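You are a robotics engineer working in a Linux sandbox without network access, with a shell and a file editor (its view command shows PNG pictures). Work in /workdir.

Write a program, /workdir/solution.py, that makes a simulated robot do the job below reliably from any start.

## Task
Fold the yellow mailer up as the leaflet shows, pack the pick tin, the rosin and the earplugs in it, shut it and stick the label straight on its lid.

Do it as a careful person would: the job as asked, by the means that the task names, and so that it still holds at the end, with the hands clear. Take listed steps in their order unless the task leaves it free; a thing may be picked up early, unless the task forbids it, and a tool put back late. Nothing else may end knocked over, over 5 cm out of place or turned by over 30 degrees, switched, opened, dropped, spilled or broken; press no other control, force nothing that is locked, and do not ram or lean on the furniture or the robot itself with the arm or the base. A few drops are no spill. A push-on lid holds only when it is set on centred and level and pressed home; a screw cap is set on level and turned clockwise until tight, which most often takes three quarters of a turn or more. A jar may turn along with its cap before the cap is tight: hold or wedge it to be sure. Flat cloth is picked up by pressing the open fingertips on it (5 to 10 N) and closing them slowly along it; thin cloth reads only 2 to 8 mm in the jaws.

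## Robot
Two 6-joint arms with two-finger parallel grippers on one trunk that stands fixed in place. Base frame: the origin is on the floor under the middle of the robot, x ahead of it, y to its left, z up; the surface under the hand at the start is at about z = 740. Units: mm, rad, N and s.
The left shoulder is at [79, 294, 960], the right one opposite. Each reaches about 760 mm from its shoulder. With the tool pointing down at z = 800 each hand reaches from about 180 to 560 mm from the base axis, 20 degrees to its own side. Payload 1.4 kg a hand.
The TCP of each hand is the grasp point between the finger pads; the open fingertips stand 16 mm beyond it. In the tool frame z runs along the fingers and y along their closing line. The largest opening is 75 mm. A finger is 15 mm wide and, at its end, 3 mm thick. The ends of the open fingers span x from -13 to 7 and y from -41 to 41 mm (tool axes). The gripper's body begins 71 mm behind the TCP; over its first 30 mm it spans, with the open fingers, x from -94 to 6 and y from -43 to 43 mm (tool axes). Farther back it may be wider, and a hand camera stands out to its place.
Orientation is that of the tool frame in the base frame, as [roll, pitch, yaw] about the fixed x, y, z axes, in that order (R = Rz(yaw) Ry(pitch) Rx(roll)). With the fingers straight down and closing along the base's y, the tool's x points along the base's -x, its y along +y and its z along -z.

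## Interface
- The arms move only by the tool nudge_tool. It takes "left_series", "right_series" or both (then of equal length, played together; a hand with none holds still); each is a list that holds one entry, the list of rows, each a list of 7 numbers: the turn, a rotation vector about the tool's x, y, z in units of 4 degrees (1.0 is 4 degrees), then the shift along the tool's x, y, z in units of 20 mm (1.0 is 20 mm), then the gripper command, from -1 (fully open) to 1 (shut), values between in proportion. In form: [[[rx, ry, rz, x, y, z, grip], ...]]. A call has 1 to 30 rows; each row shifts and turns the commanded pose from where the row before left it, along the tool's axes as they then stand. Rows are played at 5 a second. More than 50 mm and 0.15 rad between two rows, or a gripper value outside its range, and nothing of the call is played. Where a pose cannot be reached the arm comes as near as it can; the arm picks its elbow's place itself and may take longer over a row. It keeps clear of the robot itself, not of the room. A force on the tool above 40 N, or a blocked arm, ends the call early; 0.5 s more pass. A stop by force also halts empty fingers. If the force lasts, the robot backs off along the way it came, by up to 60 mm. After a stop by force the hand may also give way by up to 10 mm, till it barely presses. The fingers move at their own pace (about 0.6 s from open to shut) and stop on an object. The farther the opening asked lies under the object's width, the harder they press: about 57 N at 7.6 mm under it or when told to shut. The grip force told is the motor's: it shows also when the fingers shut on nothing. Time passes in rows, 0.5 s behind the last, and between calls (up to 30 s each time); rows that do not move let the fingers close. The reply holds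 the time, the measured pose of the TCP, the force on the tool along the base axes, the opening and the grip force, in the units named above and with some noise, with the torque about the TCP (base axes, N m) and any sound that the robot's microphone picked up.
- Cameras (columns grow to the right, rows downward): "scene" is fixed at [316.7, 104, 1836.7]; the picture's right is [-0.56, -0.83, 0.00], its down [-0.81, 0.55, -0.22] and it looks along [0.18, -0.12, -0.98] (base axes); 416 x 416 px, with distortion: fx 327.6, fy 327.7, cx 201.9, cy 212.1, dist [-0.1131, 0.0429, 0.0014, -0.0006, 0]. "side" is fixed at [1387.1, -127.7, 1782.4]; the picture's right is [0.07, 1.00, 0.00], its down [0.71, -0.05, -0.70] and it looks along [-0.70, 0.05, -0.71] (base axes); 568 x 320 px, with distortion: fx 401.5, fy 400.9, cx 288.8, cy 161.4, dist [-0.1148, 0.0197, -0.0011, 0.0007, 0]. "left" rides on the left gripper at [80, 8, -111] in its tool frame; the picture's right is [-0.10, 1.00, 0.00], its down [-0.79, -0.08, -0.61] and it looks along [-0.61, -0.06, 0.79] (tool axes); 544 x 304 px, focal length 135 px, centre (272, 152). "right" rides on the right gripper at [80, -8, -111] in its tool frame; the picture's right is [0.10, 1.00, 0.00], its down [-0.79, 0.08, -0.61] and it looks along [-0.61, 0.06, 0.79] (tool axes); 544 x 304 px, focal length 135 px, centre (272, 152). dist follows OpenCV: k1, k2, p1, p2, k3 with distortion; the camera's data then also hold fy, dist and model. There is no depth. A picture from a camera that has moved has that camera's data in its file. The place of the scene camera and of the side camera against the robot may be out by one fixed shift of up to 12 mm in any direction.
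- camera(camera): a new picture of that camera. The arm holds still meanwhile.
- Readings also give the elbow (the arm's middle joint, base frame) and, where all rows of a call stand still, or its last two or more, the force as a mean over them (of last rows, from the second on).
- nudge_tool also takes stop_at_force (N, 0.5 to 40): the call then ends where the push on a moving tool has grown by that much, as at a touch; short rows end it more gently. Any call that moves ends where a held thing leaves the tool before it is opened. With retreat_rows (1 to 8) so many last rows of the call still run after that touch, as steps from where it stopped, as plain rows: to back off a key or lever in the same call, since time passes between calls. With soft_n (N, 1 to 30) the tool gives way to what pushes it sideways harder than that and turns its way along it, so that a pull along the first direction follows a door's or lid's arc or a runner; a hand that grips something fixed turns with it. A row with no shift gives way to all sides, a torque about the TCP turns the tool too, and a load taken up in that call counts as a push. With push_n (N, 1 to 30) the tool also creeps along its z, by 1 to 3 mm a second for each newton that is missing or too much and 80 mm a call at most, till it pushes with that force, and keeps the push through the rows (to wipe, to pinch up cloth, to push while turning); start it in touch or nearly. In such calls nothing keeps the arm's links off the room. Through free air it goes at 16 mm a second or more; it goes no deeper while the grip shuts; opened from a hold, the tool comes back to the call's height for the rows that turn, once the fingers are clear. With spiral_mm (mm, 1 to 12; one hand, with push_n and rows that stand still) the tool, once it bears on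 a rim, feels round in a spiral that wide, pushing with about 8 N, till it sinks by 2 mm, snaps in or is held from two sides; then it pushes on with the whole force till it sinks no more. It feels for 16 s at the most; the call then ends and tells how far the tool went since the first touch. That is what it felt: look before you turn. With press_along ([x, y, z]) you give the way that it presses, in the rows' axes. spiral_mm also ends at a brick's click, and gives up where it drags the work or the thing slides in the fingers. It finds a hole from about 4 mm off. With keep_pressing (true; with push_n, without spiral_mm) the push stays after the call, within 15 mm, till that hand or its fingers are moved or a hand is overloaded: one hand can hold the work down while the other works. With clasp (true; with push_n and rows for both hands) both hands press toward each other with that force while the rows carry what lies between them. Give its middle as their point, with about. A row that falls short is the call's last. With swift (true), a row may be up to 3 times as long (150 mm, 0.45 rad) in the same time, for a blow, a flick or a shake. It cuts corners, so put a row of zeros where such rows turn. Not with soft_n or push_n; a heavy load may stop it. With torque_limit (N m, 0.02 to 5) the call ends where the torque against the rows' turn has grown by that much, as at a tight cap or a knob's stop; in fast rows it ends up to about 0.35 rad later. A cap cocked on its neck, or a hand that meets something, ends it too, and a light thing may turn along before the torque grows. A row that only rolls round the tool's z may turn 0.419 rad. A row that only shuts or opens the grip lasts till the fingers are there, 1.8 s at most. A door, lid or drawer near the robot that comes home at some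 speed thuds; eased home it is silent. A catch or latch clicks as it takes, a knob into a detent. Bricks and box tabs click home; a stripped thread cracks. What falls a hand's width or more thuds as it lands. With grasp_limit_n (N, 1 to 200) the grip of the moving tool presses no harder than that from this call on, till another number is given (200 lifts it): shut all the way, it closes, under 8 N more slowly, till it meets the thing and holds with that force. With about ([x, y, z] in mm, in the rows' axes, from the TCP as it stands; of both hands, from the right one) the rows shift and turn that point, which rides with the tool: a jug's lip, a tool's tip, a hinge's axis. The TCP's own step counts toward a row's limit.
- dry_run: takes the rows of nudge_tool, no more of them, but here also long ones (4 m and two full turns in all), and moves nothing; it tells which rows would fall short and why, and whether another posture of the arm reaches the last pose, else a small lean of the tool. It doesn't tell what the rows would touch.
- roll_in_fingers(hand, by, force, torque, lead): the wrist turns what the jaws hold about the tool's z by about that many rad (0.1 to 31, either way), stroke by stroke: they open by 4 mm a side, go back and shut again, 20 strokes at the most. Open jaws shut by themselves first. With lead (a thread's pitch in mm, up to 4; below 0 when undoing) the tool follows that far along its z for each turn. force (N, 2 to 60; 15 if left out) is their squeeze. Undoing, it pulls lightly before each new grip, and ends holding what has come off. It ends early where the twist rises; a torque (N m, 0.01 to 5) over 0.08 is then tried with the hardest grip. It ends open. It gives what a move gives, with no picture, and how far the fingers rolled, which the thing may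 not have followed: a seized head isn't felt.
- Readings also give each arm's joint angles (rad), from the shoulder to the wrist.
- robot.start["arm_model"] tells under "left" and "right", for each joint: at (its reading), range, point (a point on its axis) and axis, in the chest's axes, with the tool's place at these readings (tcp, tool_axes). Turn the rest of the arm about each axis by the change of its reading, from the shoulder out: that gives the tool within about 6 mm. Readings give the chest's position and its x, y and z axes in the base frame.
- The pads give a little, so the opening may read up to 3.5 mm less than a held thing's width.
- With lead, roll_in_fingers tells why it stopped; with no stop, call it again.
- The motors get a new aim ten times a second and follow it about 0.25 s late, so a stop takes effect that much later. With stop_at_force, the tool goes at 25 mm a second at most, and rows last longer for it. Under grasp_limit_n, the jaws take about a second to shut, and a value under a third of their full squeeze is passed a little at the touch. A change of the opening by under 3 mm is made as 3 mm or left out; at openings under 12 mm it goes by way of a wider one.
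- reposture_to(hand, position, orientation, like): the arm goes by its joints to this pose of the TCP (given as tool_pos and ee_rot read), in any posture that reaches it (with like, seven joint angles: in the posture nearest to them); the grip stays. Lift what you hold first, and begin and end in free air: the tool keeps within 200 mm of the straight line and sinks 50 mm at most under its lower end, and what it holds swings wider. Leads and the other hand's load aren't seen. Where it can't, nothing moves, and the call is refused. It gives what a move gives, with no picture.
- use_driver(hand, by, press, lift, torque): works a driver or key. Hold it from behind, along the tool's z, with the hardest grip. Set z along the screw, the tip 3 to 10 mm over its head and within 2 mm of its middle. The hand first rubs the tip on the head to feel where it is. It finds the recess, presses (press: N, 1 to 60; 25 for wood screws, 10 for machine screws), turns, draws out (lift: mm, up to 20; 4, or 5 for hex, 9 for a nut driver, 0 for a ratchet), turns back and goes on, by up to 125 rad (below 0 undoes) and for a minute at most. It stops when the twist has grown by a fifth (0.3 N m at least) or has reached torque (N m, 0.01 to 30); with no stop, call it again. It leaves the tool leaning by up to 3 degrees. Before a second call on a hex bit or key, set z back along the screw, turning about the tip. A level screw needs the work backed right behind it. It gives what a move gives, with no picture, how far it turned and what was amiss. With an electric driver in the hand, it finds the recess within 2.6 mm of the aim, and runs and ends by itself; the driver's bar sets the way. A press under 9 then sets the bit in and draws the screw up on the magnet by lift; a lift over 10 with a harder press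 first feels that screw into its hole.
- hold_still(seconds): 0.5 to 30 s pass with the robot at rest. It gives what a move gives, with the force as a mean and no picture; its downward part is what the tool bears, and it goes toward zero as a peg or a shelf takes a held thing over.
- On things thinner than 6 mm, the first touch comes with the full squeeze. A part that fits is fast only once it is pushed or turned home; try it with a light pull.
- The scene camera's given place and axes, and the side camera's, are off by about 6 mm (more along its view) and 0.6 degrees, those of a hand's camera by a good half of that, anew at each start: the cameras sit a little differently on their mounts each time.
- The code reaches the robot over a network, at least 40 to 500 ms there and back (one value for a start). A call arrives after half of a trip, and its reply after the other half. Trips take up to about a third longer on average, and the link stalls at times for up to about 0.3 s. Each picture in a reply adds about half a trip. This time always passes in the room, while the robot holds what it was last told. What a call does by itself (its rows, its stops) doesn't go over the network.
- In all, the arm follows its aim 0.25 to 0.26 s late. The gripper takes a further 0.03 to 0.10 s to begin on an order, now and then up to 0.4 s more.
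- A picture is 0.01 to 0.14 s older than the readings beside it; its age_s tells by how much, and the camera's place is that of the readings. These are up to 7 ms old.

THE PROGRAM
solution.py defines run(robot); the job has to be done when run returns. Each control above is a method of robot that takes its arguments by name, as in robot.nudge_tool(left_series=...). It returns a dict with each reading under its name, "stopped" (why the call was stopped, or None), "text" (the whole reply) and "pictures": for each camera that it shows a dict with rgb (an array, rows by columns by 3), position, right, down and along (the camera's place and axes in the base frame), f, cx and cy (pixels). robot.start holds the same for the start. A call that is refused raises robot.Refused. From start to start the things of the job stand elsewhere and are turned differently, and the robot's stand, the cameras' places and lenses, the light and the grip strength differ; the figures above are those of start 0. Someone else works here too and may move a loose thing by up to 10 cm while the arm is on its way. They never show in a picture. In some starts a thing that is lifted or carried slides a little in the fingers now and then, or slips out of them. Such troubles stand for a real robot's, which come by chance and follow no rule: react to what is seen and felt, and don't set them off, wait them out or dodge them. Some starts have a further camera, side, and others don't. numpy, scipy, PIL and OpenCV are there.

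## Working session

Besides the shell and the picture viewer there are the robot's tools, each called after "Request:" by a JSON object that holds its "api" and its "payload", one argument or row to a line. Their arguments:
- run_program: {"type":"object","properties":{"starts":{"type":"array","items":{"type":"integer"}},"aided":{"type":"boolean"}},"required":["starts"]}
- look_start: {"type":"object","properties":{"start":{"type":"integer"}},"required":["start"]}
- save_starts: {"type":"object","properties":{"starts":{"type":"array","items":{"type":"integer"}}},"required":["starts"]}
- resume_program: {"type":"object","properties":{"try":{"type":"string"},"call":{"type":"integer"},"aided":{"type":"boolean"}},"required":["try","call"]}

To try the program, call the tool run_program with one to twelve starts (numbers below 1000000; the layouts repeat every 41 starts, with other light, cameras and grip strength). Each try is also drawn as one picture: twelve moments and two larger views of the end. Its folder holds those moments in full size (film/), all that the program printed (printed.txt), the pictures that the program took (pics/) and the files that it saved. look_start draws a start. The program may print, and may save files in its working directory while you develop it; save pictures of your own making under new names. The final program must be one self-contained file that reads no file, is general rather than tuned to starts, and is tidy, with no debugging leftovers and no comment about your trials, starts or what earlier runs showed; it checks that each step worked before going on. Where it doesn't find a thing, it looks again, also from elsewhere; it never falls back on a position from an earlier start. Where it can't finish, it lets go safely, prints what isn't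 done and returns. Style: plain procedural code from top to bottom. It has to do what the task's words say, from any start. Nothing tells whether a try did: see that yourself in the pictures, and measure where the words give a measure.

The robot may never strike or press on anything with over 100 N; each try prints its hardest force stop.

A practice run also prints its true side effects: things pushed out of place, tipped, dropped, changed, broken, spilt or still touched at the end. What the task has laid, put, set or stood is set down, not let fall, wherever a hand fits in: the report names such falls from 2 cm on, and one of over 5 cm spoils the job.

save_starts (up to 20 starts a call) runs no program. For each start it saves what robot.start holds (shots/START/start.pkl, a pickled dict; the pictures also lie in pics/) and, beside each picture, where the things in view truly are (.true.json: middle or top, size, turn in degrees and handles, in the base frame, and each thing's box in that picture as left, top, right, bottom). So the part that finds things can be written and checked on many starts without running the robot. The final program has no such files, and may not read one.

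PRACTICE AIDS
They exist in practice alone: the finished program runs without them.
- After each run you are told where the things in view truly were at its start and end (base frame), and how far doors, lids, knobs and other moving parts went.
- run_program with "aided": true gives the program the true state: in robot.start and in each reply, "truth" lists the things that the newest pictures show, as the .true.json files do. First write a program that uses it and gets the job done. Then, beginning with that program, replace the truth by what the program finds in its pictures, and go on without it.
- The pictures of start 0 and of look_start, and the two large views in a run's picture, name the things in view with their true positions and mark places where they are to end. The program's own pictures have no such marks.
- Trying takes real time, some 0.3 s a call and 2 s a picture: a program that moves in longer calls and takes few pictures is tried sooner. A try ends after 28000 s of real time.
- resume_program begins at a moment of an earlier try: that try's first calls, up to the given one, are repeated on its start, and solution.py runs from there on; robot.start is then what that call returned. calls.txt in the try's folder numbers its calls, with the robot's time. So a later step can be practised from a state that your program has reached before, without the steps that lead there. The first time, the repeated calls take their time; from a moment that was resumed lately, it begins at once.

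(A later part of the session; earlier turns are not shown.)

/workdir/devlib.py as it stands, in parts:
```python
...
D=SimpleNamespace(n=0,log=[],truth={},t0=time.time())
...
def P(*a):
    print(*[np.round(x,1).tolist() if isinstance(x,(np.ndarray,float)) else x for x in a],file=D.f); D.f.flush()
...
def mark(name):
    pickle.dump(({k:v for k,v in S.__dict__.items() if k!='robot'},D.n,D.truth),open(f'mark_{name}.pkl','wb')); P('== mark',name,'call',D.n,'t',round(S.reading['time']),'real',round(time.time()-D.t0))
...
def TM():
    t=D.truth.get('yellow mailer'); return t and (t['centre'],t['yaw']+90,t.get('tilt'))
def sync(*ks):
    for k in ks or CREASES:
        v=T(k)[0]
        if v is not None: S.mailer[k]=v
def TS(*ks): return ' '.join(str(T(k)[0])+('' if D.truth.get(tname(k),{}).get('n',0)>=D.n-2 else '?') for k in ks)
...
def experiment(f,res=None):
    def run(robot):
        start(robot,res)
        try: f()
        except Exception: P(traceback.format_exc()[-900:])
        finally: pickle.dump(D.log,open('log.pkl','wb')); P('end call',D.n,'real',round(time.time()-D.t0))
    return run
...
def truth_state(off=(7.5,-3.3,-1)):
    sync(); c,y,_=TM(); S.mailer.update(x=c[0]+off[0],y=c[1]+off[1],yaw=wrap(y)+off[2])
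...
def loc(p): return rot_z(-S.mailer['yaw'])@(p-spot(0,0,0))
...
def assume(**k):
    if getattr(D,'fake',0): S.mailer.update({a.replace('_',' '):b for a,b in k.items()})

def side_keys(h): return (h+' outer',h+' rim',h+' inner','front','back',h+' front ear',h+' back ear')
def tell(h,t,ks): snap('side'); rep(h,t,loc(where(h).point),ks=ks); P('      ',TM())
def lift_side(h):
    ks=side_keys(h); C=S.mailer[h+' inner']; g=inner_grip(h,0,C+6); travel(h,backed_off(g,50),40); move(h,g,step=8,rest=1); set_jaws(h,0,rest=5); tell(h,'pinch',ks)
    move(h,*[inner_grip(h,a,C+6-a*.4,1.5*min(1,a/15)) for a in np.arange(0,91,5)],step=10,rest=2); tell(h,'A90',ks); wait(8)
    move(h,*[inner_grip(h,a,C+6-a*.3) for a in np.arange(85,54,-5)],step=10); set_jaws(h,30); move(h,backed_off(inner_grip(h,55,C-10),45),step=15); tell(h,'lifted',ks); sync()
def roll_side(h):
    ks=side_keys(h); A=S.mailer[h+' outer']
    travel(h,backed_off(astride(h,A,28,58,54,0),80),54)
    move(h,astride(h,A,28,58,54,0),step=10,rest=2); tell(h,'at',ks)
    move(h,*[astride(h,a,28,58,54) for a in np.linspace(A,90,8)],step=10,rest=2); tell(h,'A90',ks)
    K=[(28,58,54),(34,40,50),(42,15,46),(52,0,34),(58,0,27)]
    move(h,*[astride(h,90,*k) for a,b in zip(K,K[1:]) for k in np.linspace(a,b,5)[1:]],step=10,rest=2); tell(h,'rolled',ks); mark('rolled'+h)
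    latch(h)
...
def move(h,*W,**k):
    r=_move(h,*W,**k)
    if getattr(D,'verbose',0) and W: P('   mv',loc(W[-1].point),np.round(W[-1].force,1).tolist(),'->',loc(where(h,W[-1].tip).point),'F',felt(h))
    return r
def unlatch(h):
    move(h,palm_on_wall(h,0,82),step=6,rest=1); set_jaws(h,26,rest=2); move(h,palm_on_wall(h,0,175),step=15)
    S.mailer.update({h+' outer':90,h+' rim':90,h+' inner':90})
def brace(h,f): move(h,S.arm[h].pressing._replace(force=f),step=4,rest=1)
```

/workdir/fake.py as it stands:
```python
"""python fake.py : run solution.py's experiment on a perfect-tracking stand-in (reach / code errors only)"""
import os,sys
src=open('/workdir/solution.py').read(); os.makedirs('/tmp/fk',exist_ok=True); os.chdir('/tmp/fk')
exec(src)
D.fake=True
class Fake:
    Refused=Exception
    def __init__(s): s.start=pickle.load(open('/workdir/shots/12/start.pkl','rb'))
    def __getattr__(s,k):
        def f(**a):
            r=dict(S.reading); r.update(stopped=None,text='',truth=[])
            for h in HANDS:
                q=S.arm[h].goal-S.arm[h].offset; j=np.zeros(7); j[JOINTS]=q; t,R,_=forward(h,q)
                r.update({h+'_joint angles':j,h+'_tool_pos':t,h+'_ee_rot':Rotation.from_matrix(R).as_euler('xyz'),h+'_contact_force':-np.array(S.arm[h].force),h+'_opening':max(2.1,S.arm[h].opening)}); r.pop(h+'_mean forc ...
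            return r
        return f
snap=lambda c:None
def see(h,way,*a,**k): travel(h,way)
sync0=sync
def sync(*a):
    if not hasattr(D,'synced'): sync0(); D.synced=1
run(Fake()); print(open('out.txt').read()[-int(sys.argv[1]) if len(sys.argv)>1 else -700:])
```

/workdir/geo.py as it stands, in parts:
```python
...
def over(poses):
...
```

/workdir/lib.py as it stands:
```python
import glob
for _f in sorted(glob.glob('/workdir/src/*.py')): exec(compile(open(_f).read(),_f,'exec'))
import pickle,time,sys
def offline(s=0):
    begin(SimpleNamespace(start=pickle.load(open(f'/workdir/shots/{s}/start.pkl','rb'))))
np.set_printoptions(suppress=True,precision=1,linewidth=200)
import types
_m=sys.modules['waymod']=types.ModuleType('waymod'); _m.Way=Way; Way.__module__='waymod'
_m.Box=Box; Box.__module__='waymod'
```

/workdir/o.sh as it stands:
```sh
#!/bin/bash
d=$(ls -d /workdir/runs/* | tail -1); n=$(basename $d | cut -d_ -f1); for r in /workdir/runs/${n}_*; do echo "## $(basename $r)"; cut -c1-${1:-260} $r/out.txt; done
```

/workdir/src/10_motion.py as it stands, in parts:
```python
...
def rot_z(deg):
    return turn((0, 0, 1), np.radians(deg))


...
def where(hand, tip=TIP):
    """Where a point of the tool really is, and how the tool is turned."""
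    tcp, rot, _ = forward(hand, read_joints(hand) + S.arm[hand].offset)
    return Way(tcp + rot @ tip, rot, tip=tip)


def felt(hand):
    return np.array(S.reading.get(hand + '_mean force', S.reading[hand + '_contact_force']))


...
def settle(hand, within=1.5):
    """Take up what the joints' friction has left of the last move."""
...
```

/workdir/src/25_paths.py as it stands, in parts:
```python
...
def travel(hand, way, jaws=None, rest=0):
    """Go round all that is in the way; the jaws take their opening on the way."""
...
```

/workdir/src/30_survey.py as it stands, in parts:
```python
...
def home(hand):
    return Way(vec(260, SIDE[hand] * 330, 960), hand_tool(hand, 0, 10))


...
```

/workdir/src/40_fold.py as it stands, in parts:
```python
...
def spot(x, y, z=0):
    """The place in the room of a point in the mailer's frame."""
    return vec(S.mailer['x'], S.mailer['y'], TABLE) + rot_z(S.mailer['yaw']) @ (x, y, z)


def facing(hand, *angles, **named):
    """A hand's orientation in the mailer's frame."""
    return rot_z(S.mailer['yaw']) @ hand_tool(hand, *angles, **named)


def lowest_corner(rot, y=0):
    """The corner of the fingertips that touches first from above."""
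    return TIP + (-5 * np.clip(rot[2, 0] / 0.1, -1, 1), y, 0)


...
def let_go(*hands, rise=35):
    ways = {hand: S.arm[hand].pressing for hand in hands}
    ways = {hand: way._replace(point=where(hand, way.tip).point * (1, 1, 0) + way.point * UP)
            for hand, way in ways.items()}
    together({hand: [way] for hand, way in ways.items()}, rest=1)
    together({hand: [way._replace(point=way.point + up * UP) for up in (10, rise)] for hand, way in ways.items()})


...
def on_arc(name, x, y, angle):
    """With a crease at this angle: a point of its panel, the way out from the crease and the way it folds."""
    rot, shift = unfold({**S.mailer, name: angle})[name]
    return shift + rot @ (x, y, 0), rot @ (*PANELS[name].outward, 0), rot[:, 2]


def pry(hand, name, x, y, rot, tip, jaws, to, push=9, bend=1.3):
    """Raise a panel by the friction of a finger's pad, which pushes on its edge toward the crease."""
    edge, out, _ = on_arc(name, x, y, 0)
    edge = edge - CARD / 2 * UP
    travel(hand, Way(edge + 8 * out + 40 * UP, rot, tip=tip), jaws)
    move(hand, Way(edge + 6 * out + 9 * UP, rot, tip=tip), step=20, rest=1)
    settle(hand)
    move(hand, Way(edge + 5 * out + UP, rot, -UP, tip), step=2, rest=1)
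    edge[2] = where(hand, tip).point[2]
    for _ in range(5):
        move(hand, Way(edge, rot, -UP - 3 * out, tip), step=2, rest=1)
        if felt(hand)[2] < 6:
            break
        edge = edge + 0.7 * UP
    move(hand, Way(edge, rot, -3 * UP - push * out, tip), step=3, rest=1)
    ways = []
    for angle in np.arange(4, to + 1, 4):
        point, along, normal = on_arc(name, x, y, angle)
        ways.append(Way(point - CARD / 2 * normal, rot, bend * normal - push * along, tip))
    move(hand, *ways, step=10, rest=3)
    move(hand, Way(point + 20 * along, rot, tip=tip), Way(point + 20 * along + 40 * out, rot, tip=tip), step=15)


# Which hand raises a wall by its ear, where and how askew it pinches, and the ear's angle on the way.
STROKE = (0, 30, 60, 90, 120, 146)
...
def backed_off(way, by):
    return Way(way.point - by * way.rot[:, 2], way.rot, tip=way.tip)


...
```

Request:
{"api": "resume_program", "payload": {
  "try": "057_start12",
  "call": 330,
  "aided": true
}}

```text
start 12: the program ran to its end; ended at 728 s after 16 calls; force stops 0; side effects: merch mailer is still touched; merch mailer flap is still touched; picture: runs/058_start12/film.png
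truly, at the start (base frame, mm): yellow mailer middle [334.0, 1.0, 741.0], turned -89.0 degrees; pick tin middle [260.0, 361.0, 748.0], turned -108.0 degrees; yellow mailer inside top [338.0, 1.0, 743.0], turned -89.0 degrees; rosin middle [469.0, 374.0, 748.0], turned -80.0 degrees; earplugs middle [374.0, 350.0, 748.0], turned -97.0 degrees; label middle [342.0, -362.0, 815.0], turned -102.0 degrees; yellow mailer left inner wall middle [330.0, 221.0, 741.0], turned to 0.0 degrees (shut 90.0, open 0.0); yellow mailer left wall top middle [330.0, 181.0, 741.0], turned to 0.0 degrees (shut 90.0, open 0.0); yellow mailer front wall middle [238.0, -1.0, 741.0], turned to 0.0 degrees (shut 90.0, open 0.0); yellow mailer right front ear middle [241.0, -128.0, 741.0], turned to -0.0 degrees (shut 90.0, open 0.0); yellow mailer left outer wall middle [331.0, 141.0, 741.0], turned to -0.0 degrees (shut 90.0, open 0.0); yellow mailer right outer wall middle [336.0, -140.0, 741.0], turned to -0.0 degrees (shut 90.0, open 0.0); yellow mailer left back ear middle [426.0, 129.0, 741.0], turned to 0.0 degrees (shut 90.0, open 0.0); yellow mailer right wall top middle [337.0, -180.0, 741.0], turned to 0.0 degrees (shut 90.0, open 0.0); yellow mailer back wall middle [430.0, 2.0, 741.0], turned to -0.0 degrees (shut 90.0, open 0.0); yellow mailer left front ear middle [237.0, 125.0, 741.0], turned to -0.0 degrees (shut 90.0, open 0.0)
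truly, at the end (base frame, mm): yellow mailer middle [411.0, -1.0, 741.0], turned -94.0 degrees; pick tin middle [260.0, 361.0, 748.0], turned -108.0 degrees; yellow mailer inside top [415.0, -1.0, 743.0], turned -94.0 degrees; rosin middle [469.0, 374.0, 748.0], turned -80.0 degrees; earplugs middle [374.0, 350.0, 748.0], turned -97.0 degrees; label middle [340.0, -365.0, 815.0], turned -100.0 degrees; yellow mailer front wall middle [351.0, 3.0, 778.0], turned to 87.9 degrees (shut 90.0, open 0.0); yellow mailer left inner wall middle [418.0, 96.0, 780.0], turned to 99.1 degrees (shut 90.0, open 0.0); yellow mailer left front ear middle [384.0, 101.0, 778.0], turned to 89.5 degrees (shut 90.0, open 0.0); yellow mailer left outer wall middle [418.0, 103.0, 779.0], turned to 89.7 degrees (shut 90.0, open 0.0); yellow mailer back wall middle [473.0, -5.0, 779.0], turned to 85.4 degrees (shut 90.0, open 0.0); yellow mailer left wall top middle [418.0, 99.0, 816.0], turned to 80.3 degrees (shut 90.0, open 0.0); yellow mailer right lid wing middle [483.0, -125.0, 871.0], turned to -9.0 degrees (shut 90.0, open 0.0); yellow mailer right front ear middle [371.0, -98.0, 778.0], turned to 90.0 degrees (shut 90.0, open 0.0); yellow mailer right back ear middle [440.0, -105.0, 779.0], turned to 85.8 degrees (shut 90.0, open 0.0); yellow mailer right inner wall middle [397.0, -219.0, 753.0], turned to 19.8 degrees (shut 90.0, open 0.0)
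truly, parts that move: yellow mailer left inner wall turns from 90 (shut) to 0 (open) degrees: 0 at the start, 0 to 99.2 on the way, 99.1 at the end; yellow mailer left wall top turns from 90 (shut) to 0 (open) degrees: 0 at the start, 0 to 80.3 on the way, 80.3 at the end; yellow mailer front wall turns from 90 (shut) to 0 (open) degrees: 0 at the start, 0 to 87.9 on the way, 87.9 at the end; yellow mailer right front ear turns from 90 (shut) to 0 (open) degrees: -0 at the start, -0 to 90 on the way, 90 at the end; yellow mailer left outer wall turns from 90 (shut) to 0 (open) degrees: -0 at the start, -0 to 89.7 on the way, 89.7 at the end; yellow mailer right outer wall turns from 90 (shut) to 0 (open) degrees: -0 at the start, -0 to 0.1 on the way, 0.1 at the end; yellow mailer left back ear turns from 90 (shut) to 0 (open) degrees: 0 at the start, 0 to 89.5 on the way, 89.5 at the end; yellow mailer right wall top turns from 90 (shut) to 0 (open) degrees: 0 at the start, 0 to 0 on the way, 0 at the end
```

```bash
cd /workdir && ./o.sh && python mont.py - -12:
```

```text
## 058_start12
held [-17.5, 27.1, 1.8] [403.5, 24.3, 741.8] F [0.2, 2.4, 23.1] o 0.0 89.7 80.3 99.1 87.6 86.6 89.5 89.5
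       ([411.0, -1.0, 741.0], -4.0, 0)
braced [-17.9, 23.6, 3.3] [402.7, 20.8, 743.3] F [0.0, 5.2, 25.6] o 0.0 
       ([411.0, -1.0, 741.0], -4.0, 0)
   mv [-5.0, -263.0, 9.0] [0, 0, 0] -> [-10.3, -270.5, 9.4] F [0.8, -0.6, 0.6]
   mv [-5.0, -262.0, 1.0] [-0.0, -0.0, -1.0] -> [-11.4, -264.9, -0.1] F [0.1, -0.5, 2.6]
   mv [-5.0, -257.0, -0.1] [0.3, 3.0, -1.0] -> [-11.5, -255.4, -0.1] F [-1.7, -3.8, 1.3]
   mv [-5.0, -257.0, -0.1] [0.8, 9.0, -3.0] -> [-11.5, -253.7, -0.0] F [-2.4, -7.7, 3.2]
   mv [-5.0, -163.0, 71.3] [-0.1, -1.3, -9.1] -> [-16.4, -184.2, 50.8] F [-3.2, -2.0, 0.7]
   mv [-5.0, -195.4, 89.9] [0, 0, 0] -> [-8.1, -197.4, 90.0] F [1.5, 1.6, 0.2]
pried [-10.4, -178.9, 135.0] [392.5, -181.6, 875.0] F [-0.2, 0.0, -0.9] o 50.4 0.1? -0.0? 19.8 87.9 85.4 90.0 85.8
       ([411.0, -1.0, 741.0], -4.0, 0)
== mark pried call 346 t 727 real 90
end call 346 real 90
```

View /workdir/v/m.png

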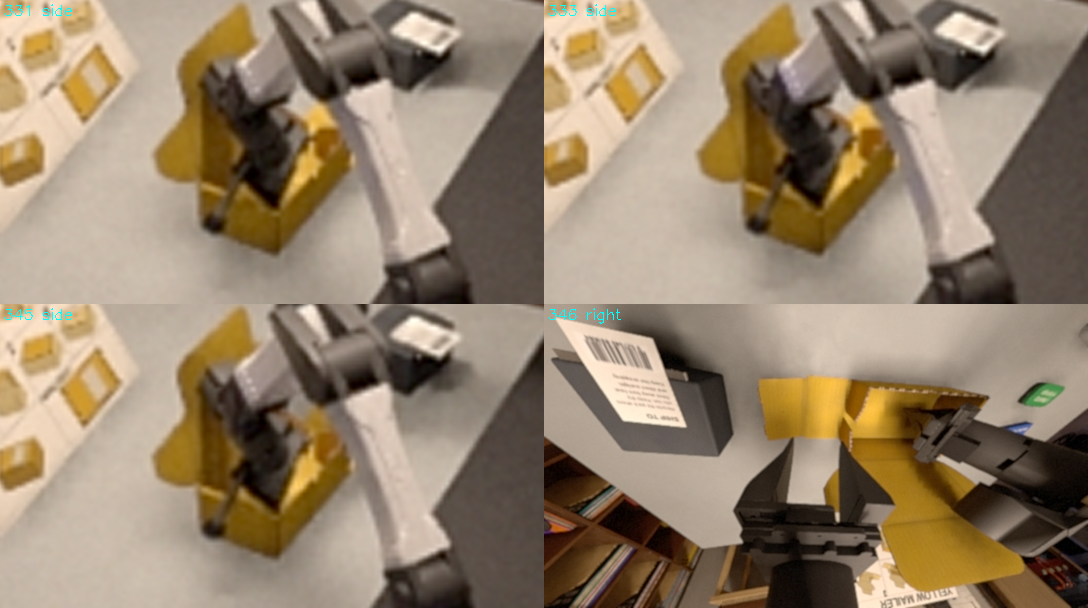

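```bash
cd /workdir && cat > solution.py <<'E'
exec(open('/workdir/devlib.py').read())
def pry2(hand, name, x, y, rot, tip, jaws, to, push=9, bend=1.3):
    edge, out, _ = on_arc(name, x, y, 0)
    edge = edge - CARD / 2 * UP
    travel(hand, Way(edge + 8 * out + 40 * UP, rot, tip=tip), jaws)
    move(hand, Way(edge + 6 * out + 9 * UP, rot, tip=tip), step=20, rest=1)
    settle(hand); snap(hand)
    move(hand, Way(edge + 5 * out + UP, rot, -UP, tip), step=2, rest=1)
    edge[2] = where(hand, tip).point[2]
    for _ in range(5):
        move(hand, Way(edge, rot, -UP - 3 * out, tip), step=2, rest=1)
        if felt(hand)[2] < 6:
            break
        edge = edge + 0.7 * UP
    move(hand, Way(edge, rot, -3 * UP - push * out, tip), step=3, rest=1)
    for a0 in range(0,to,8):
        ways = []
        for angle in (a0+4,a0+8):
            point, along, normal = on_arc(name, x, y, angle)
            ways.append(Way(point - CARD / 2 * normal, rot, bend * normal - push * along, tip))
        move(hand, *ways, step=10); P(angle,loc(ways[-1].point)[1:],loc(where(hand,tip).point),felt(hand),TS(name,hand+' rim',hand+' outer',hand+' wing'),TM()[2])
        if a0%32==24: snap(hand)
    move(hand, Way(point + 20 * along, rot, tip=tip), Way(point + 20 * along + 40 * out, rot, tip=tip), step=15)
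def exp():
    h='left'; o='right'; tell(h,'held',side_keys(h)); truth_state()
    brace(h,rot_z(S.mailer['yaw'])@vec(0,-4.5,-21))
    R=facing(o,0,0,-10,0)
    pry2(o,o+' inner',-5,SIDE[o]*257,R,lowest_corner(R,SIDE[o]*25),50,108,bend=1.6); move(o,backed_off(where(o),40),rest=2); snap(o); tell(o,'pried',side_keys(o)); sync(); assume(right_inner=50); mark('pried')
run=experiment(exp,('057','held'))
E
python fake.py 100
```

```text
5.8?
       ([411.0, -1.0, 741.0], -4.0, 0)
== mark pried call 352 t 702 real 1
end call 352 real 1
```

Request:
{"api": "resume_program", "payload": {
  "try": "057_start12",
  "call": 330,
  "aided": true
}}

```text
start 12: the program ran to its end; ended at 739 s after 32 calls; force stops 0; side effects: merch mailer is still touched; merch mailer flap is still touched; picture: runs/059_start12/film.png
truly, at the start (base frame, mm): yellow mailer middle [334.0, 1.0, 741.0], turned -89.0 degrees; pick tin middle [260.0, 361.0, 748.0], turned -108.0 degrees; yellow mailer inside top [338.0, 1.0, 743.0], turned -89.0 degrees; rosin middle [469.0, 374.0, 748.0], turned -80.0 degrees; earplugs middle [374.0, 350.0, 748.0], turned -97.0 degrees; label middle [342.0, -362.0, 815.0], turned -102.0 degrees; yellow mailer left inner wall middle [330.0, 221.0, 741.0], turned to 0.0 degrees (shut 90.0, open 0.0); yellow mailer left wall top middle [330.0, 181.0, 741.0], turned to 0.0 degrees (shut 90.0, open 0.0); yellow mailer front wall middle [238.0, -1.0, 741.0], turned to 0.0 degrees (shut 90.0, open 0.0); yellow mailer right front ear middle [241.0, -128.0, 741.0], turned to -0.0 degrees (shut 90.0, open 0.0); yellow mailer left outer wall middle [331.0, 141.0, 741.0], turned to -0.0 degrees (shut 90.0, open 0.0); yellow mailer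 right outer wall middle [336.0, -140.0, 741.0], turned to -0.0 degrees (shut 90.0, open 0.0); yellow mailer left back ear middle [426.0, 129.0, 741.0], turned to 0.0 degrees (shut 90.0, open 0.0); yellow mailer right wall top middle [337.0, -180.0, 741.0], turned to 0.0 degrees (shut 90.0, open 0.0); yellow mailer back wall middle [430.0, 2.0, 741.0], turned to -0.0 degrees (shut 90.0, open 0.0); yellow mailer left front ear middle [237.0, 125.0, 741.0], turned to -0.0 degrees (shut 90.0, open 0.0)
truly, at the end (base frame, mm): yellow mailer middle [412.0, -1.0, 741.0], turned -93.0 degrees; pick tin middle [260.0, 361.0, 748.0], turned -108.0 degrees; yellow mailer inside top [416.0, -1.0, 743.0], turned -93.0 degrees; rosin middle [469.0, 374.0, 748.0], turned -80.0 degrees; earplugs middle [374.0, 350.0, 748.0], turned -97.0 degrees; label middle [340.0, -365.0, 815.0], turned -100.0 degrees; yellow mailer front wall middle [352.0, 3.0, 778.0], turned to 87.9 degrees (shut 90.0, open 0.0); yellow mailer left inner wall middle [418.0, 96.0, 780.0], turned to 99.1 degrees (shut 90.0, open 0.0); yellow mailer left outer wall middle [418.0, 103.0, 779.0], turned to 89.7 degrees (shut 90.0, open 0.0); yellow mailer back wall middle [474.0, -4.0, 779.0], turned to 85.4 degrees (shut 90.0, open 0.0); yellow mailer left wall top middle [418.0, 100.0, 816.0], turned to 80.3 degrees (shut 90.0, open 0.0); yellow mailer right lid wing middle [484.0, -124.0, 871.0], turned to -8.7 degrees (shut 90.0, open 0.0); yellow mailer right front ear middle [372.0, -98.0, 778.0], turned to 90.0 degrees (shut 90.0, open 0.0); yellow mailer right back ear middle [441.0, -104.0, 779.0], turned to 85.8 degrees (shut 90.0, open 0.0); yellow mailer right wall top middle [401.0, -181.0, 742.0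], turned to -1.5 degrees (shut 90.0, open 0.0); yellow mailer lid middle [487.0, -5.0, 872.0], turned to -5.4 degrees (shut 90.0, open 0.0)
truly, parts that move: yellow mailer left inner wall turns from 90 (shut) to 0 (open) degrees: 0 at the start, 0 to 99.1 on the way, 99.1 at the end; yellow mailer left wall top turns from 90 (shut) to 0 (open) degrees: 0 at the start, 0 to 80.3 on the way, 80.3 at the end; yellow mailer front wall turns from 90 (shut) to 0 (open) degrees: 0 at the start, 0 to 87.9 on the way, 87.9 at the end; yellow mailer right front ear turns from 90 (shut) to 0 (open) degrees: -0 at the start, -0 to 90 on the way, 90 at the end; yellow mailer left outer wall turns from 90 (shut) to 0 (open) degrees: -0 at the start, -0 to 89.7 on the way, 89.7 at the end; yellow mailer right outer wall turns from 90 (shut) to 0 (open) degrees: -0 at the start, -0 to 2.2 on the way, 0.1 at the end; yellow mailer left back ear turns from 90 (shut) to 0 (open) degrees: 0 at the start, 0 to 89.5 on the way, 89.5 at the end; yellow mailer right wall top turns from 90 (shut) to 0 (open) degrees: 0 at the start, -1.5 to 14.8 on the way, -1.5 at the end
```

```bash
cd /workdir && ./o.sh && python mont.py - 1:5
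```

```text
## 059_start12
held [-17.5, 27.1, 1.8] [403.5, 24.3, 741.8] F [0.2, 2.4, 23.1] o 0.0 89.7 80.3 99.1 87.6 86.6 89.5 89.5
       ([411.0, -1.0, 741.0], -4.0, 0)
8 [-256.5, 10.2] [-10.8, -253.1, 13.0] [-2.1, -7.1, -1.2] 2.4 2.5 2.2 0.0? 0
16 [-254.6, 20.2] [-10.6, -250.4, 22.3] [-0.7, -7.4, 0.7] 8.4 8.4 -0.0 0.0? 0
24 [-251.3, 29.8] [-10.3, -247.5, 31.2] [-0.3, -9.0, 0.6] 12.2 11.9 -0.0 0.0? 0
32 [-246.7, 38.9] [-10.2, -243.0, 40.2] [-1.5, -7.2, 2.6] 16.8 14.8 -0.0 0.0? 0
40 [-240.9, 47.2] [-11.0, -237.5, 47.7] [-0.7, -7.5, 1.6] 24.5 14.8 -0.0 0.0? 0
48 [-234.0, 54.7] [-10.6, -233.0, 53.2] [-1.6, -6.5, 2.6] 30.4 14.8 -0.0 0.0? 0
56 [-226.1, 61.1] [-10.1, -212.3, 56.4] [-1.6, -3.4, -1.6] 9.0 -1.5 0.1 0.0? 0
64 [-217.4, 66.4] [-11.9, -211.5, 59.1] [-2.3, -5.1, -2.1] 9.0 -1.5 0.1 0.0? 0
72 [-208.1, 70.4] [-12.7, -213.1, 61.6] [-2.5, -6.2, -0.8] 9.0 -1.5 0.1 0.0? 0
80 [-198.2, 73.0] [-11.6, -213.4, 62.0] [-1.9, -6.7, 1.1] 9.0 -1.5 0.1 0.0? 0
88 [-188.1, 74.3] [-3.3, -212.3, 61.3] [-1.7, -10.0, 3.1] 9.0 -1.5 0.1 0.0? 0
96 [-178.0, 74.2] [-0.1, -212.3, 62.1] [-0.7, -11.3, 2.7] 9.0 -1.5 0.1 0.0? 0
104 [-167.9, 72.6] [4.9, -210.7, 60.8] [1.5, -10.6, 3.7] 9.0 -1.5 0.1 0.0? 0
112 [-158.2, 69.7] [-10.5, -186.3, 52.8] [-2.1, 0.0, 1.4] 9.0 -1.5 0.1 0.0? 0
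pried [-9.4, -174.4, 132.0] [393.9, -177.2, 872.0] F [-0.7, 0.1, -1.1] o 50.4 0.1? -1.5 9.0? 87.9 85.4 90.0 85.8
       ([412.0, -1.0, 741.0], -3.0, 0)
== mark pried call 362 t 738 real 79
end call 362 real 79
```

View /workdir/v/m.png

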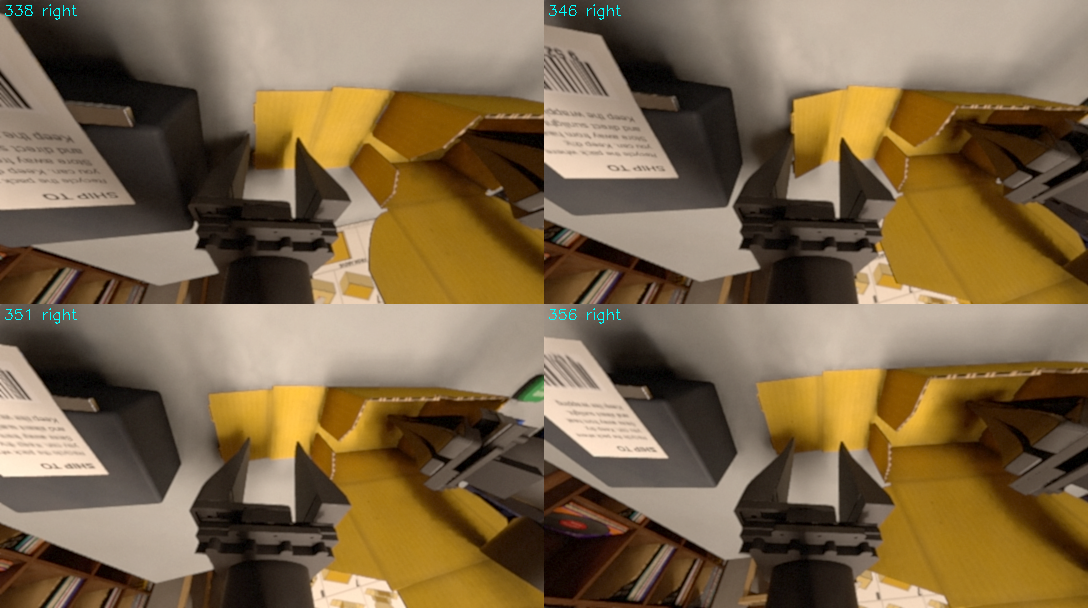

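```bash
cd /workdir
python - <<'E'
import re
s=open('/workdir/src/40_fold.py').read()
a=s.index('def pry('); b=s.index('# Which hand raises')
s=s[:a]+'''def pry(hand, name, x, y, to, tilt=0):
    """Raise a flat panel by its edge. The pad of the outer finger first lifts it a little by friction,
    then takes it again further up the pad and bends it over."""
    def at_edge(angle, push, bend=0.0, tilt=0, depth=0, gap=0):
        rot = facing(hand, 0, tilt, -10)
        point, along, normal = on_arc(name, x, y, angle)
        tip = lowest_corner(rot, SIDE[hand] * 25) + depth * rot[2]
        return Way(point - CARD / 2 * normal + gap * along, rot, bend * normal - push * along, tip)

    def raised(way, by, down=0):
        return way._replace(point=way.point + by * UP, force=way.force - down * UP)

    travel(hand, raised(at_edge(0, 0, gap=8), 40), 50)
    move(hand, raised(at_edge(0, 0, gap=6), 9), step=20, rest=1)
    settle(hand)
    move(hand, raised(at_edge(0, 0, gap=5), 1, down=1), step=2, rest=1)
    floor = where(hand, at_edge(0, 0).tip).point[2] - TABLE
    for _ in range(5):
        move(hand, raised(at_edge(0, 3), floor, down=1), step=2, rest=1)
        if felt(hand)[2] < 6:
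            break
        floor += 0.7
    move(hand, raised(at_edge(0, 9), floor, down=3), step=3, rest=1)
    move(hand, *[at_edge(angle, 9, 1.4) for angle in range(4, 45, 4)], step=10, rest=3)
    move(hand, at_edge(36, 6, 0.7), at_edge(28, 3), at_edge(24, 0, gap=12), at_edge(10, 0, gap=14, tilt=tilt),
         raised(at_edge(0, 0, gap=10, tilt=tilt), floor + 3), step=8, rest=1)
    move(hand, raised(at_edge(0, 6, tilt=tilt), floor + 3), step=4, rest=1)
    move(hand, *[at_edge(angle, np.interp(angle, (45, 80), (6, 1)), 1.4, tilt, np.interp(angle, (45, 80), (7, 14)))
                 for angle in range(12, to + 1, 4)], step=10, rest=6)
    move(hand, *[at_edge(angle, 0, 0, tilt, 14) for angle in range(to - 10, 49, -10)], at_edge(50, 0, tilt=tilt, gap=25),
         step=15)


'''+s[b:]
open('/workdir/src/40_fold.py','w').write(s)
s=open('/workdir/devlib.py').read()
s=s.replace("'F',felt(h))\n    return r","'F',felt(h),TS(*D.verbose))\n    return r")
open('/workdir/devlib.py','w').write(s)
E
cat > solution.py <<'E'
exec(open('/workdir/devlib.py').read())
def exp():
    h='left'; o='right'; truth_state()
    brace(h,rot_z(S.mailer['yaw'])@vec(0,-4.5,-21))
    travel(o,Way(spot(-5,-265,60),facing(o,0,0,-10)),50); snap(o); D.verbose=('right inner','right rim','right outer')
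    pry(o,o+' inner',-10,SIDE[o]*257,112,28); D.verbose=0; snap(o); tell(o,'pried',side_keys(o)); sync(); assume(right_inner=50); mark('pried')
    if S.mailer['right inner']<30: return
    brace(h,vec(0,0,-18))
    lift_side(o); assume(right_outer=48,right_inner=50); mark('lifted')
    if S.mailer['right outer']<25: return
    roll_side(o); mark('right')
    unlatch(o); let_go(h,rise=100); travel(h,home(h)); travel(o,home(o)); tell(o,'done',CREASES); snap('scene'); mark('box')
run=experiment(exp,('057','held'))
E
python fake.py 100
```

```text
? 0.0?
       ([411.0, -1.0, 741.0], -4.0, 0)
== mark box call 377 t 702 real 1
end call 377 real 1
```

Request:
{"api": "resume_program", "payload": {
  "try": "057_start12",
  "call": 330,
  "aided": true
}}

```text
start 12: the program ran to its end; ended at 844 s after 75 calls; force stops 0; side effects: none; picture: runs/060_start12/film.png
truly, at the start (base frame, mm): yellow mailer middle [334.0, 1.0, 741.0], turned -89.0 degrees; pick tin middle [260.0, 361.0, 748.0], turned -108.0 degrees; yellow mailer inside top [338.0, 1.0, 743.0], turned -89.0 degrees; rosin middle [469.0, 374.0, 748.0], turned -80.0 degrees; earplugs middle [374.0, 350.0, 748.0], turned -97.0 degrees; label middle [342.0, -362.0, 815.0], turned -102.0 degrees; yellow mailer left inner wall middle [330.0, 221.0, 741.0], turned to 0.0 degrees (shut 90.0, open 0.0); yellow mailer left wall top middle [330.0, 181.0, 741.0], turned to 0.0 degrees (shut 90.0, open 0.0); yellow mailer front wall middle [238.0, -1.0, 741.0], turned to 0.0 degrees (shut 90.0, open 0.0); yellow mailer right front ear middle [241.0, -128.0, 741.0], turned to -0.0 degrees (shut 90.0, open 0.0); yellow mailer left outer wall middle [331.0, 141.0, 741.0], turned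 to -0.0 degrees (shut 90.0, open 0.0); yellow mailer right outer wall middle [336.0, -140.0, 741.0], turned to -0.0 degrees (shut 90.0, open 0.0); yellow mailer left back ear middle [426.0, 129.0, 741.0], turned to 0.0 degrees (shut 90.0, open 0.0); yellow mailer right wall top middle [337.0, -180.0, 741.0], turned to 0.0 degrees (shut 90.0, open 0.0); yellow mailer back wall middle [430.0, 2.0, 741.0], turned to -0.0 degrees (shut 90.0, open 0.0); yellow mailer left front ear middle [237.0, 125.0, 741.0], turned to -0.0 degrees (shut 90.0, open 0.0)
truly, at the end (base frame, mm): yellow mailer middle [415.0, -2.0, 741.0], turned -94.0 degrees; pick tin middle [260.0, 361.0, 748.0], turned -108.0 degrees; yellow mailer inside top [419.0, -2.0, 743.0], turned -94.0 degrees; rosin middle [469.0, 374.0, 748.0], turned -80.0 degrees; earplugs middle [374.0, 350.0, 748.0], turned -97.0 degrees; label middle [340.0, -365.0, 815.0], turned -100.0 degrees; label feeder middle [377.0, -372.0, 777.0], turned -100.0 degrees; yellow mailer right wall top middle [405.0, -151.0, 803.0], turned to 38.2 degrees (shut 90.0, open 0.0); yellow mailer right inner wall middle [408.0, -116.0, 814.0], turned to 77.2 degrees (shut 90.0, open 0.0); yellow mailer right lid wing middle [474.0, -125.0, 872.0], turned to 0.0 degrees (shut 90.0, open 0.0); yellow mailer right outer wall middle [407.0, -128.0, 771.0], turned to 51.3 degrees (shut 90.0, open 0.0); yellow mailer right front ear middle [375.0, -100.0, 778.0], turned to 89.2 degrees (shut 90.0, open 0.0); yellow mailer left wall top middle [421.0, 98.0, 816.0], turned to 80.2 degrees (shut 90.0, open 0.0); yellow mailer left lid wing middle [494.0, 112.0, 872.0], turned to -12.4 degrees (shut 90.0, open 0.0); yellow mailer right back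 ear middle [443.0, -106.0, 778.0], turned to 85.9 degrees (shut 90.0, open 0.0); yellow mailer left outer wall middle [421.0, 101.0, 779.0], turned to 89.7 degrees (shut 90.0, open 0.0)
truly, parts that move: yellow mailer left inner wall turns from 90 (shut) to 0 (open) degrees: 0 at the start, 0 to 99.2 on the way, 99.2 at the end; yellow mailer left wall top turns from 90 (shut) to 0 (open) degrees: 0 at the start, 0 to 80.3 on the way, 80.2 at the end; yellow mailer front wall turns from 90 (shut) to 0 (open) degrees: 0 at the start, 0 to 88 on the way, 88 at the end; yellow mailer right front ear turns from 90 (shut) to 0 (open) degrees: -0 at the start, -0 to 90.7 on the way, 89.2 at the end; yellow mailer left outer wall turns from 90 (shut) to 0 (open) degrees: -0 at the start, -0 to 89.7 on the way, 89.7 at the end; yellow mailer right outer wall turns from 90 (shut) to 0 (open) degrees: -0 at the start, -0 to 90.4 on the way, 51.3 at the end; yellow mailer left back ear turns from 90 (shut) to 0 (open) degrees: 0 at the start, 0 to 89.5 on the way, 89.5 at the end; yellow mailer right wall top turns from 90 (shut) to 0 (open) degrees: 0 at the start, -1.5 to 70.8 on the way, 38.2 at the end
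```

```bash
cd /workdir && ./o.sh && python mont.py - -12:
```

```text
## 060_start12
   mv [-10.0, -263.0, 9.0] [0.0, 0.0, 0.0] -> [-14.7, -266.5, 10.5] F [-1.0, -1.1, 0.8] 0.0 -0.0 0.0
   mv [-10.0, -262.0, 1.0] [0.0, 0.0, -1.0] -> [-17.8, -265.7, 0.1] F [-1.1, -0.3, 3.1] 0.0 -0.0 0.0
   mv [-10.0, -257.0, 0.1] [0.3, 3.0, -1.0] -> [-17.2, -258.5, 0.5] F [-1.5, -3.3, 2.6] 0.0 -0.0 0.0
   mv [-10.0, -257.0, 0.1] [0.8, 9.0, -3.0] -> [-17.1, -256.5, 0.5] F [-2.7, -8.4, 4.5] 0.0 -0.0 0.0
   mv [-10.0, -237.6, 51.1] [0.6, 7.4, -5.2] -> [-16.8, -239.7, 49.9] F [-1.7, -7.1, 2.4] 25.0 14.6 -0.0
   mv [-10.0, -267.0, 3.1] [0.0, 0.0, 0.0] -> [-15.9, -270.2, 4.1] F [0.1, -0.1, 1.6] 8.6 0.2 -0.0
   mv [-10.0, -257.0, 3.1] [0.5, 6.0, 0.0] -> [-16.2, -255.4, 3.9] F [-1.4, -6.8, 0.1] 8.8 0.2 -0.0
   mv [-10.0, -158.2, 69.7] [0.1, 0.9, -1.5] -> [-15.5, -167.8, 64.7] F [-1.6, -3.1, 0.9] 94.4 12.0 4.3
   mv [-10.0, -248.2, 75.5] [0.0, 0.0, 0.0] -> [-10.0, -250.6, 79.7] F [-0.2, 0.5, -1.7] 49.8 1.3 0.6
pried [-5.8, -226.2, 85.8] [393.1, -229.2, 825.8] F [-0.2, 0.5, -1.7] o 50.4 0.6 1.3 49.8 87.9 86.2 90.0 85.8?
       ([411.0, -1.0, 741.0], -4.0, 0)
== mark pried call 349 t 737 real 78
pinch [-36.8, -210.9, 38.5] [363.5, -211.2, 778.5] F [-0.8, 0.2, 0.7] o 2.1 0.5 1.7 53.9 87.9 86.2 90.0 85.8
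       ([411.0, -1.0, 741.0], -4.0, 0)
A90 [-34.8, -92.3, 126.2] [375.7, -93.2, 866.2] F [-5.3, -4.3, -1.9] o 2.1 85.4 -1.3 27.5 87.9 86.1 90.0 85.8
       ([411.0, -1.0, 741.0], -4.0, 0)
  ! 358 None ['the right forearm leant on something, up to 9 N']
lifted [-42.7, -141.2, 159.0] [363.6, -141.3, 899.0] F [0.1, -0.9, 0.0] o 30.1 47.6 -0.4 43.1 87.9 85.8 90.0 85.9
       ([412.0, -2.0, 741.0], -3.0, 0)
== mark lifted call 361 t 766 real 151
at [16.0, -129.0, 67.4] [423.2, -134.2, 807.4] F [-0.4, -1.4, 2.7] o 54.1 74.2 5.2 71.5 87.9 85.8 90.0 87.3
       ([412.0, -2.0, 741.0], -3.0, 0)
A90 [15.8, -93.7, 81.5] [426.1, -99.0, 821.5] F [-1.4, -4.4, 0.7] o 54.2 90.3 1.8 53.7 87.9 85.8 90.0 90.0
       ([412.0, -2.0, 741.0], -3.0, 0)
  ! 367 stopped in row 22 (right hand): the held thing left the tool; the commanded pose is now the measured one []
rolled [26.5, -90.4, 38.5] [437.1, -96.6, 778.5] F [-1.7, -3.3, 7.5] o 26.6 90.3 18.1 137.2 87.9 85.9 90.0 90.0
       ([412.0, -2.0, 741.0], -3.0, 0)
== mark rolledright call 369 t 786 real 194
  ! 370 stopped in row 7 (right hand): the held thing left the tool; the commanded pose is now the measured one []
hard [25.0, -102.5, 24.4] [434.5, -108.6, 764.4] F [0.6, 1.1, 15.0] o 8.2 90.4 57.1 122.4 88.0 85.9 89.9 89.9
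       ([413.0, -2.0, 741.0], -3.0, 0)
press [18.9, -104.5, 15.8] [428.2, -110.1, 755.8] F [0.8, 1.4, 25.7] o 14.1 89.6 70.8 104.3 88.0 86.0 89.5 89.5
       ([413.0, -2.0, 741.0], -3.0, 0)
cock [22.5, -104.4, 22.5] [431.8, -110.3, 762.5] F [-1.0, -4.2, 13.7] o 14.1 90.3 70.0 110.0 88.0 86.0 90.0 90.0
       ([413.0, -2.0, 741.0], -3.0, 0)
9 [19.0, -103.3, 18.8] [428.4, -108.8, 758.8] F [2.7, 0.6, 24.5] o 14.1 89.8 69.6 108.0 88.0 86.0 89.6 89.5
       ([413.0, -2.0, 741.0], -3.0, 0)
5 [20.2, -103.7, 19.4] [429.6, -109.3, 759.4] F [2.8, 1.4, 25.9] o 14.0 89.8 69.6 107.9 88.0 86.0 89.5 89.5
       ([413.0, -2.0, 741.0], -3.0, 0)
1 [20.8, -103.4, 20.3] [430.2, -109.1, 760.3] F [4.4, 5.0, 25.7] o 13.6 89.7 69.8 107.7 88.0 86.0 89.5 89.5
       ([413.0, -2.0, 741.0], -3.0, 0)
press [21.3, -103.8, 21.0] [430.6, -109.6, 761.0] F [4.6, 4.5, 23.2] o 13.8 89.7 69.7 107.7 88.0 86.0 89.5 89.5
       ([413.0, -2.0, 741.0], -3.0, 0)
cock [23.2, -103.3, 23.3] [432.6, -109.2, 763.3] F [-0.5, -2.8, 14.1] o 15.3 90.4 68.6 110.4 88.0 86.0 90.6 90.6
       ([413.0, -2.0, 741.0], -3.0, 0)
9 [19.4, -105.4, 20.1] [428.7, -111.0, 760.1] F [3.2, 0.3, 25.4] o 14.4 89.9 69.2 109.8 88.0 86.0 89.7 89.6
       ([413.0, -2.0, 741.0], -3.0, 0)
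  ! 392 stopped in row 3 (right hand): the held thing left the tool; the commanded pose is now the measured one []
5 [21.6, -104.5, 20.1] [430.9, -110.3, 760.1] F [3.8, 2.1, 24.4] o 13.9 89.8 69.5 107.5 88.0 86.0 89.5 89.5
       ([414.0, -3.0, 741.0], -3.0, 0)
1 [22.3, -104.6, 20.8] [431.6, -110.4, 760.8] F [5.8, 5.5, 24.3] o 13.6 89.7 69.7 107.3 88.0 86.0 89.5 89.5
       ([414.0, -3.0, 741.0], -3.0, 0)
== mark right call 396 t 826 real 286
done [-127.7, -339.8, 224.5] [261.6, -331.7, 964.5] F [-0.1, 0.4, -1.8] o 26.1 88.0 87.3 -1.5 None? 89.5? 89.5? -12.4 89.7 80.2 99.2 89.2 85.9 0.0 51.3 38.2 77.2
       ([415.0, -2.0, 741.0], -4.0, 0)
== mark box call 405 t 844 real 315
end call 405 real 315
```

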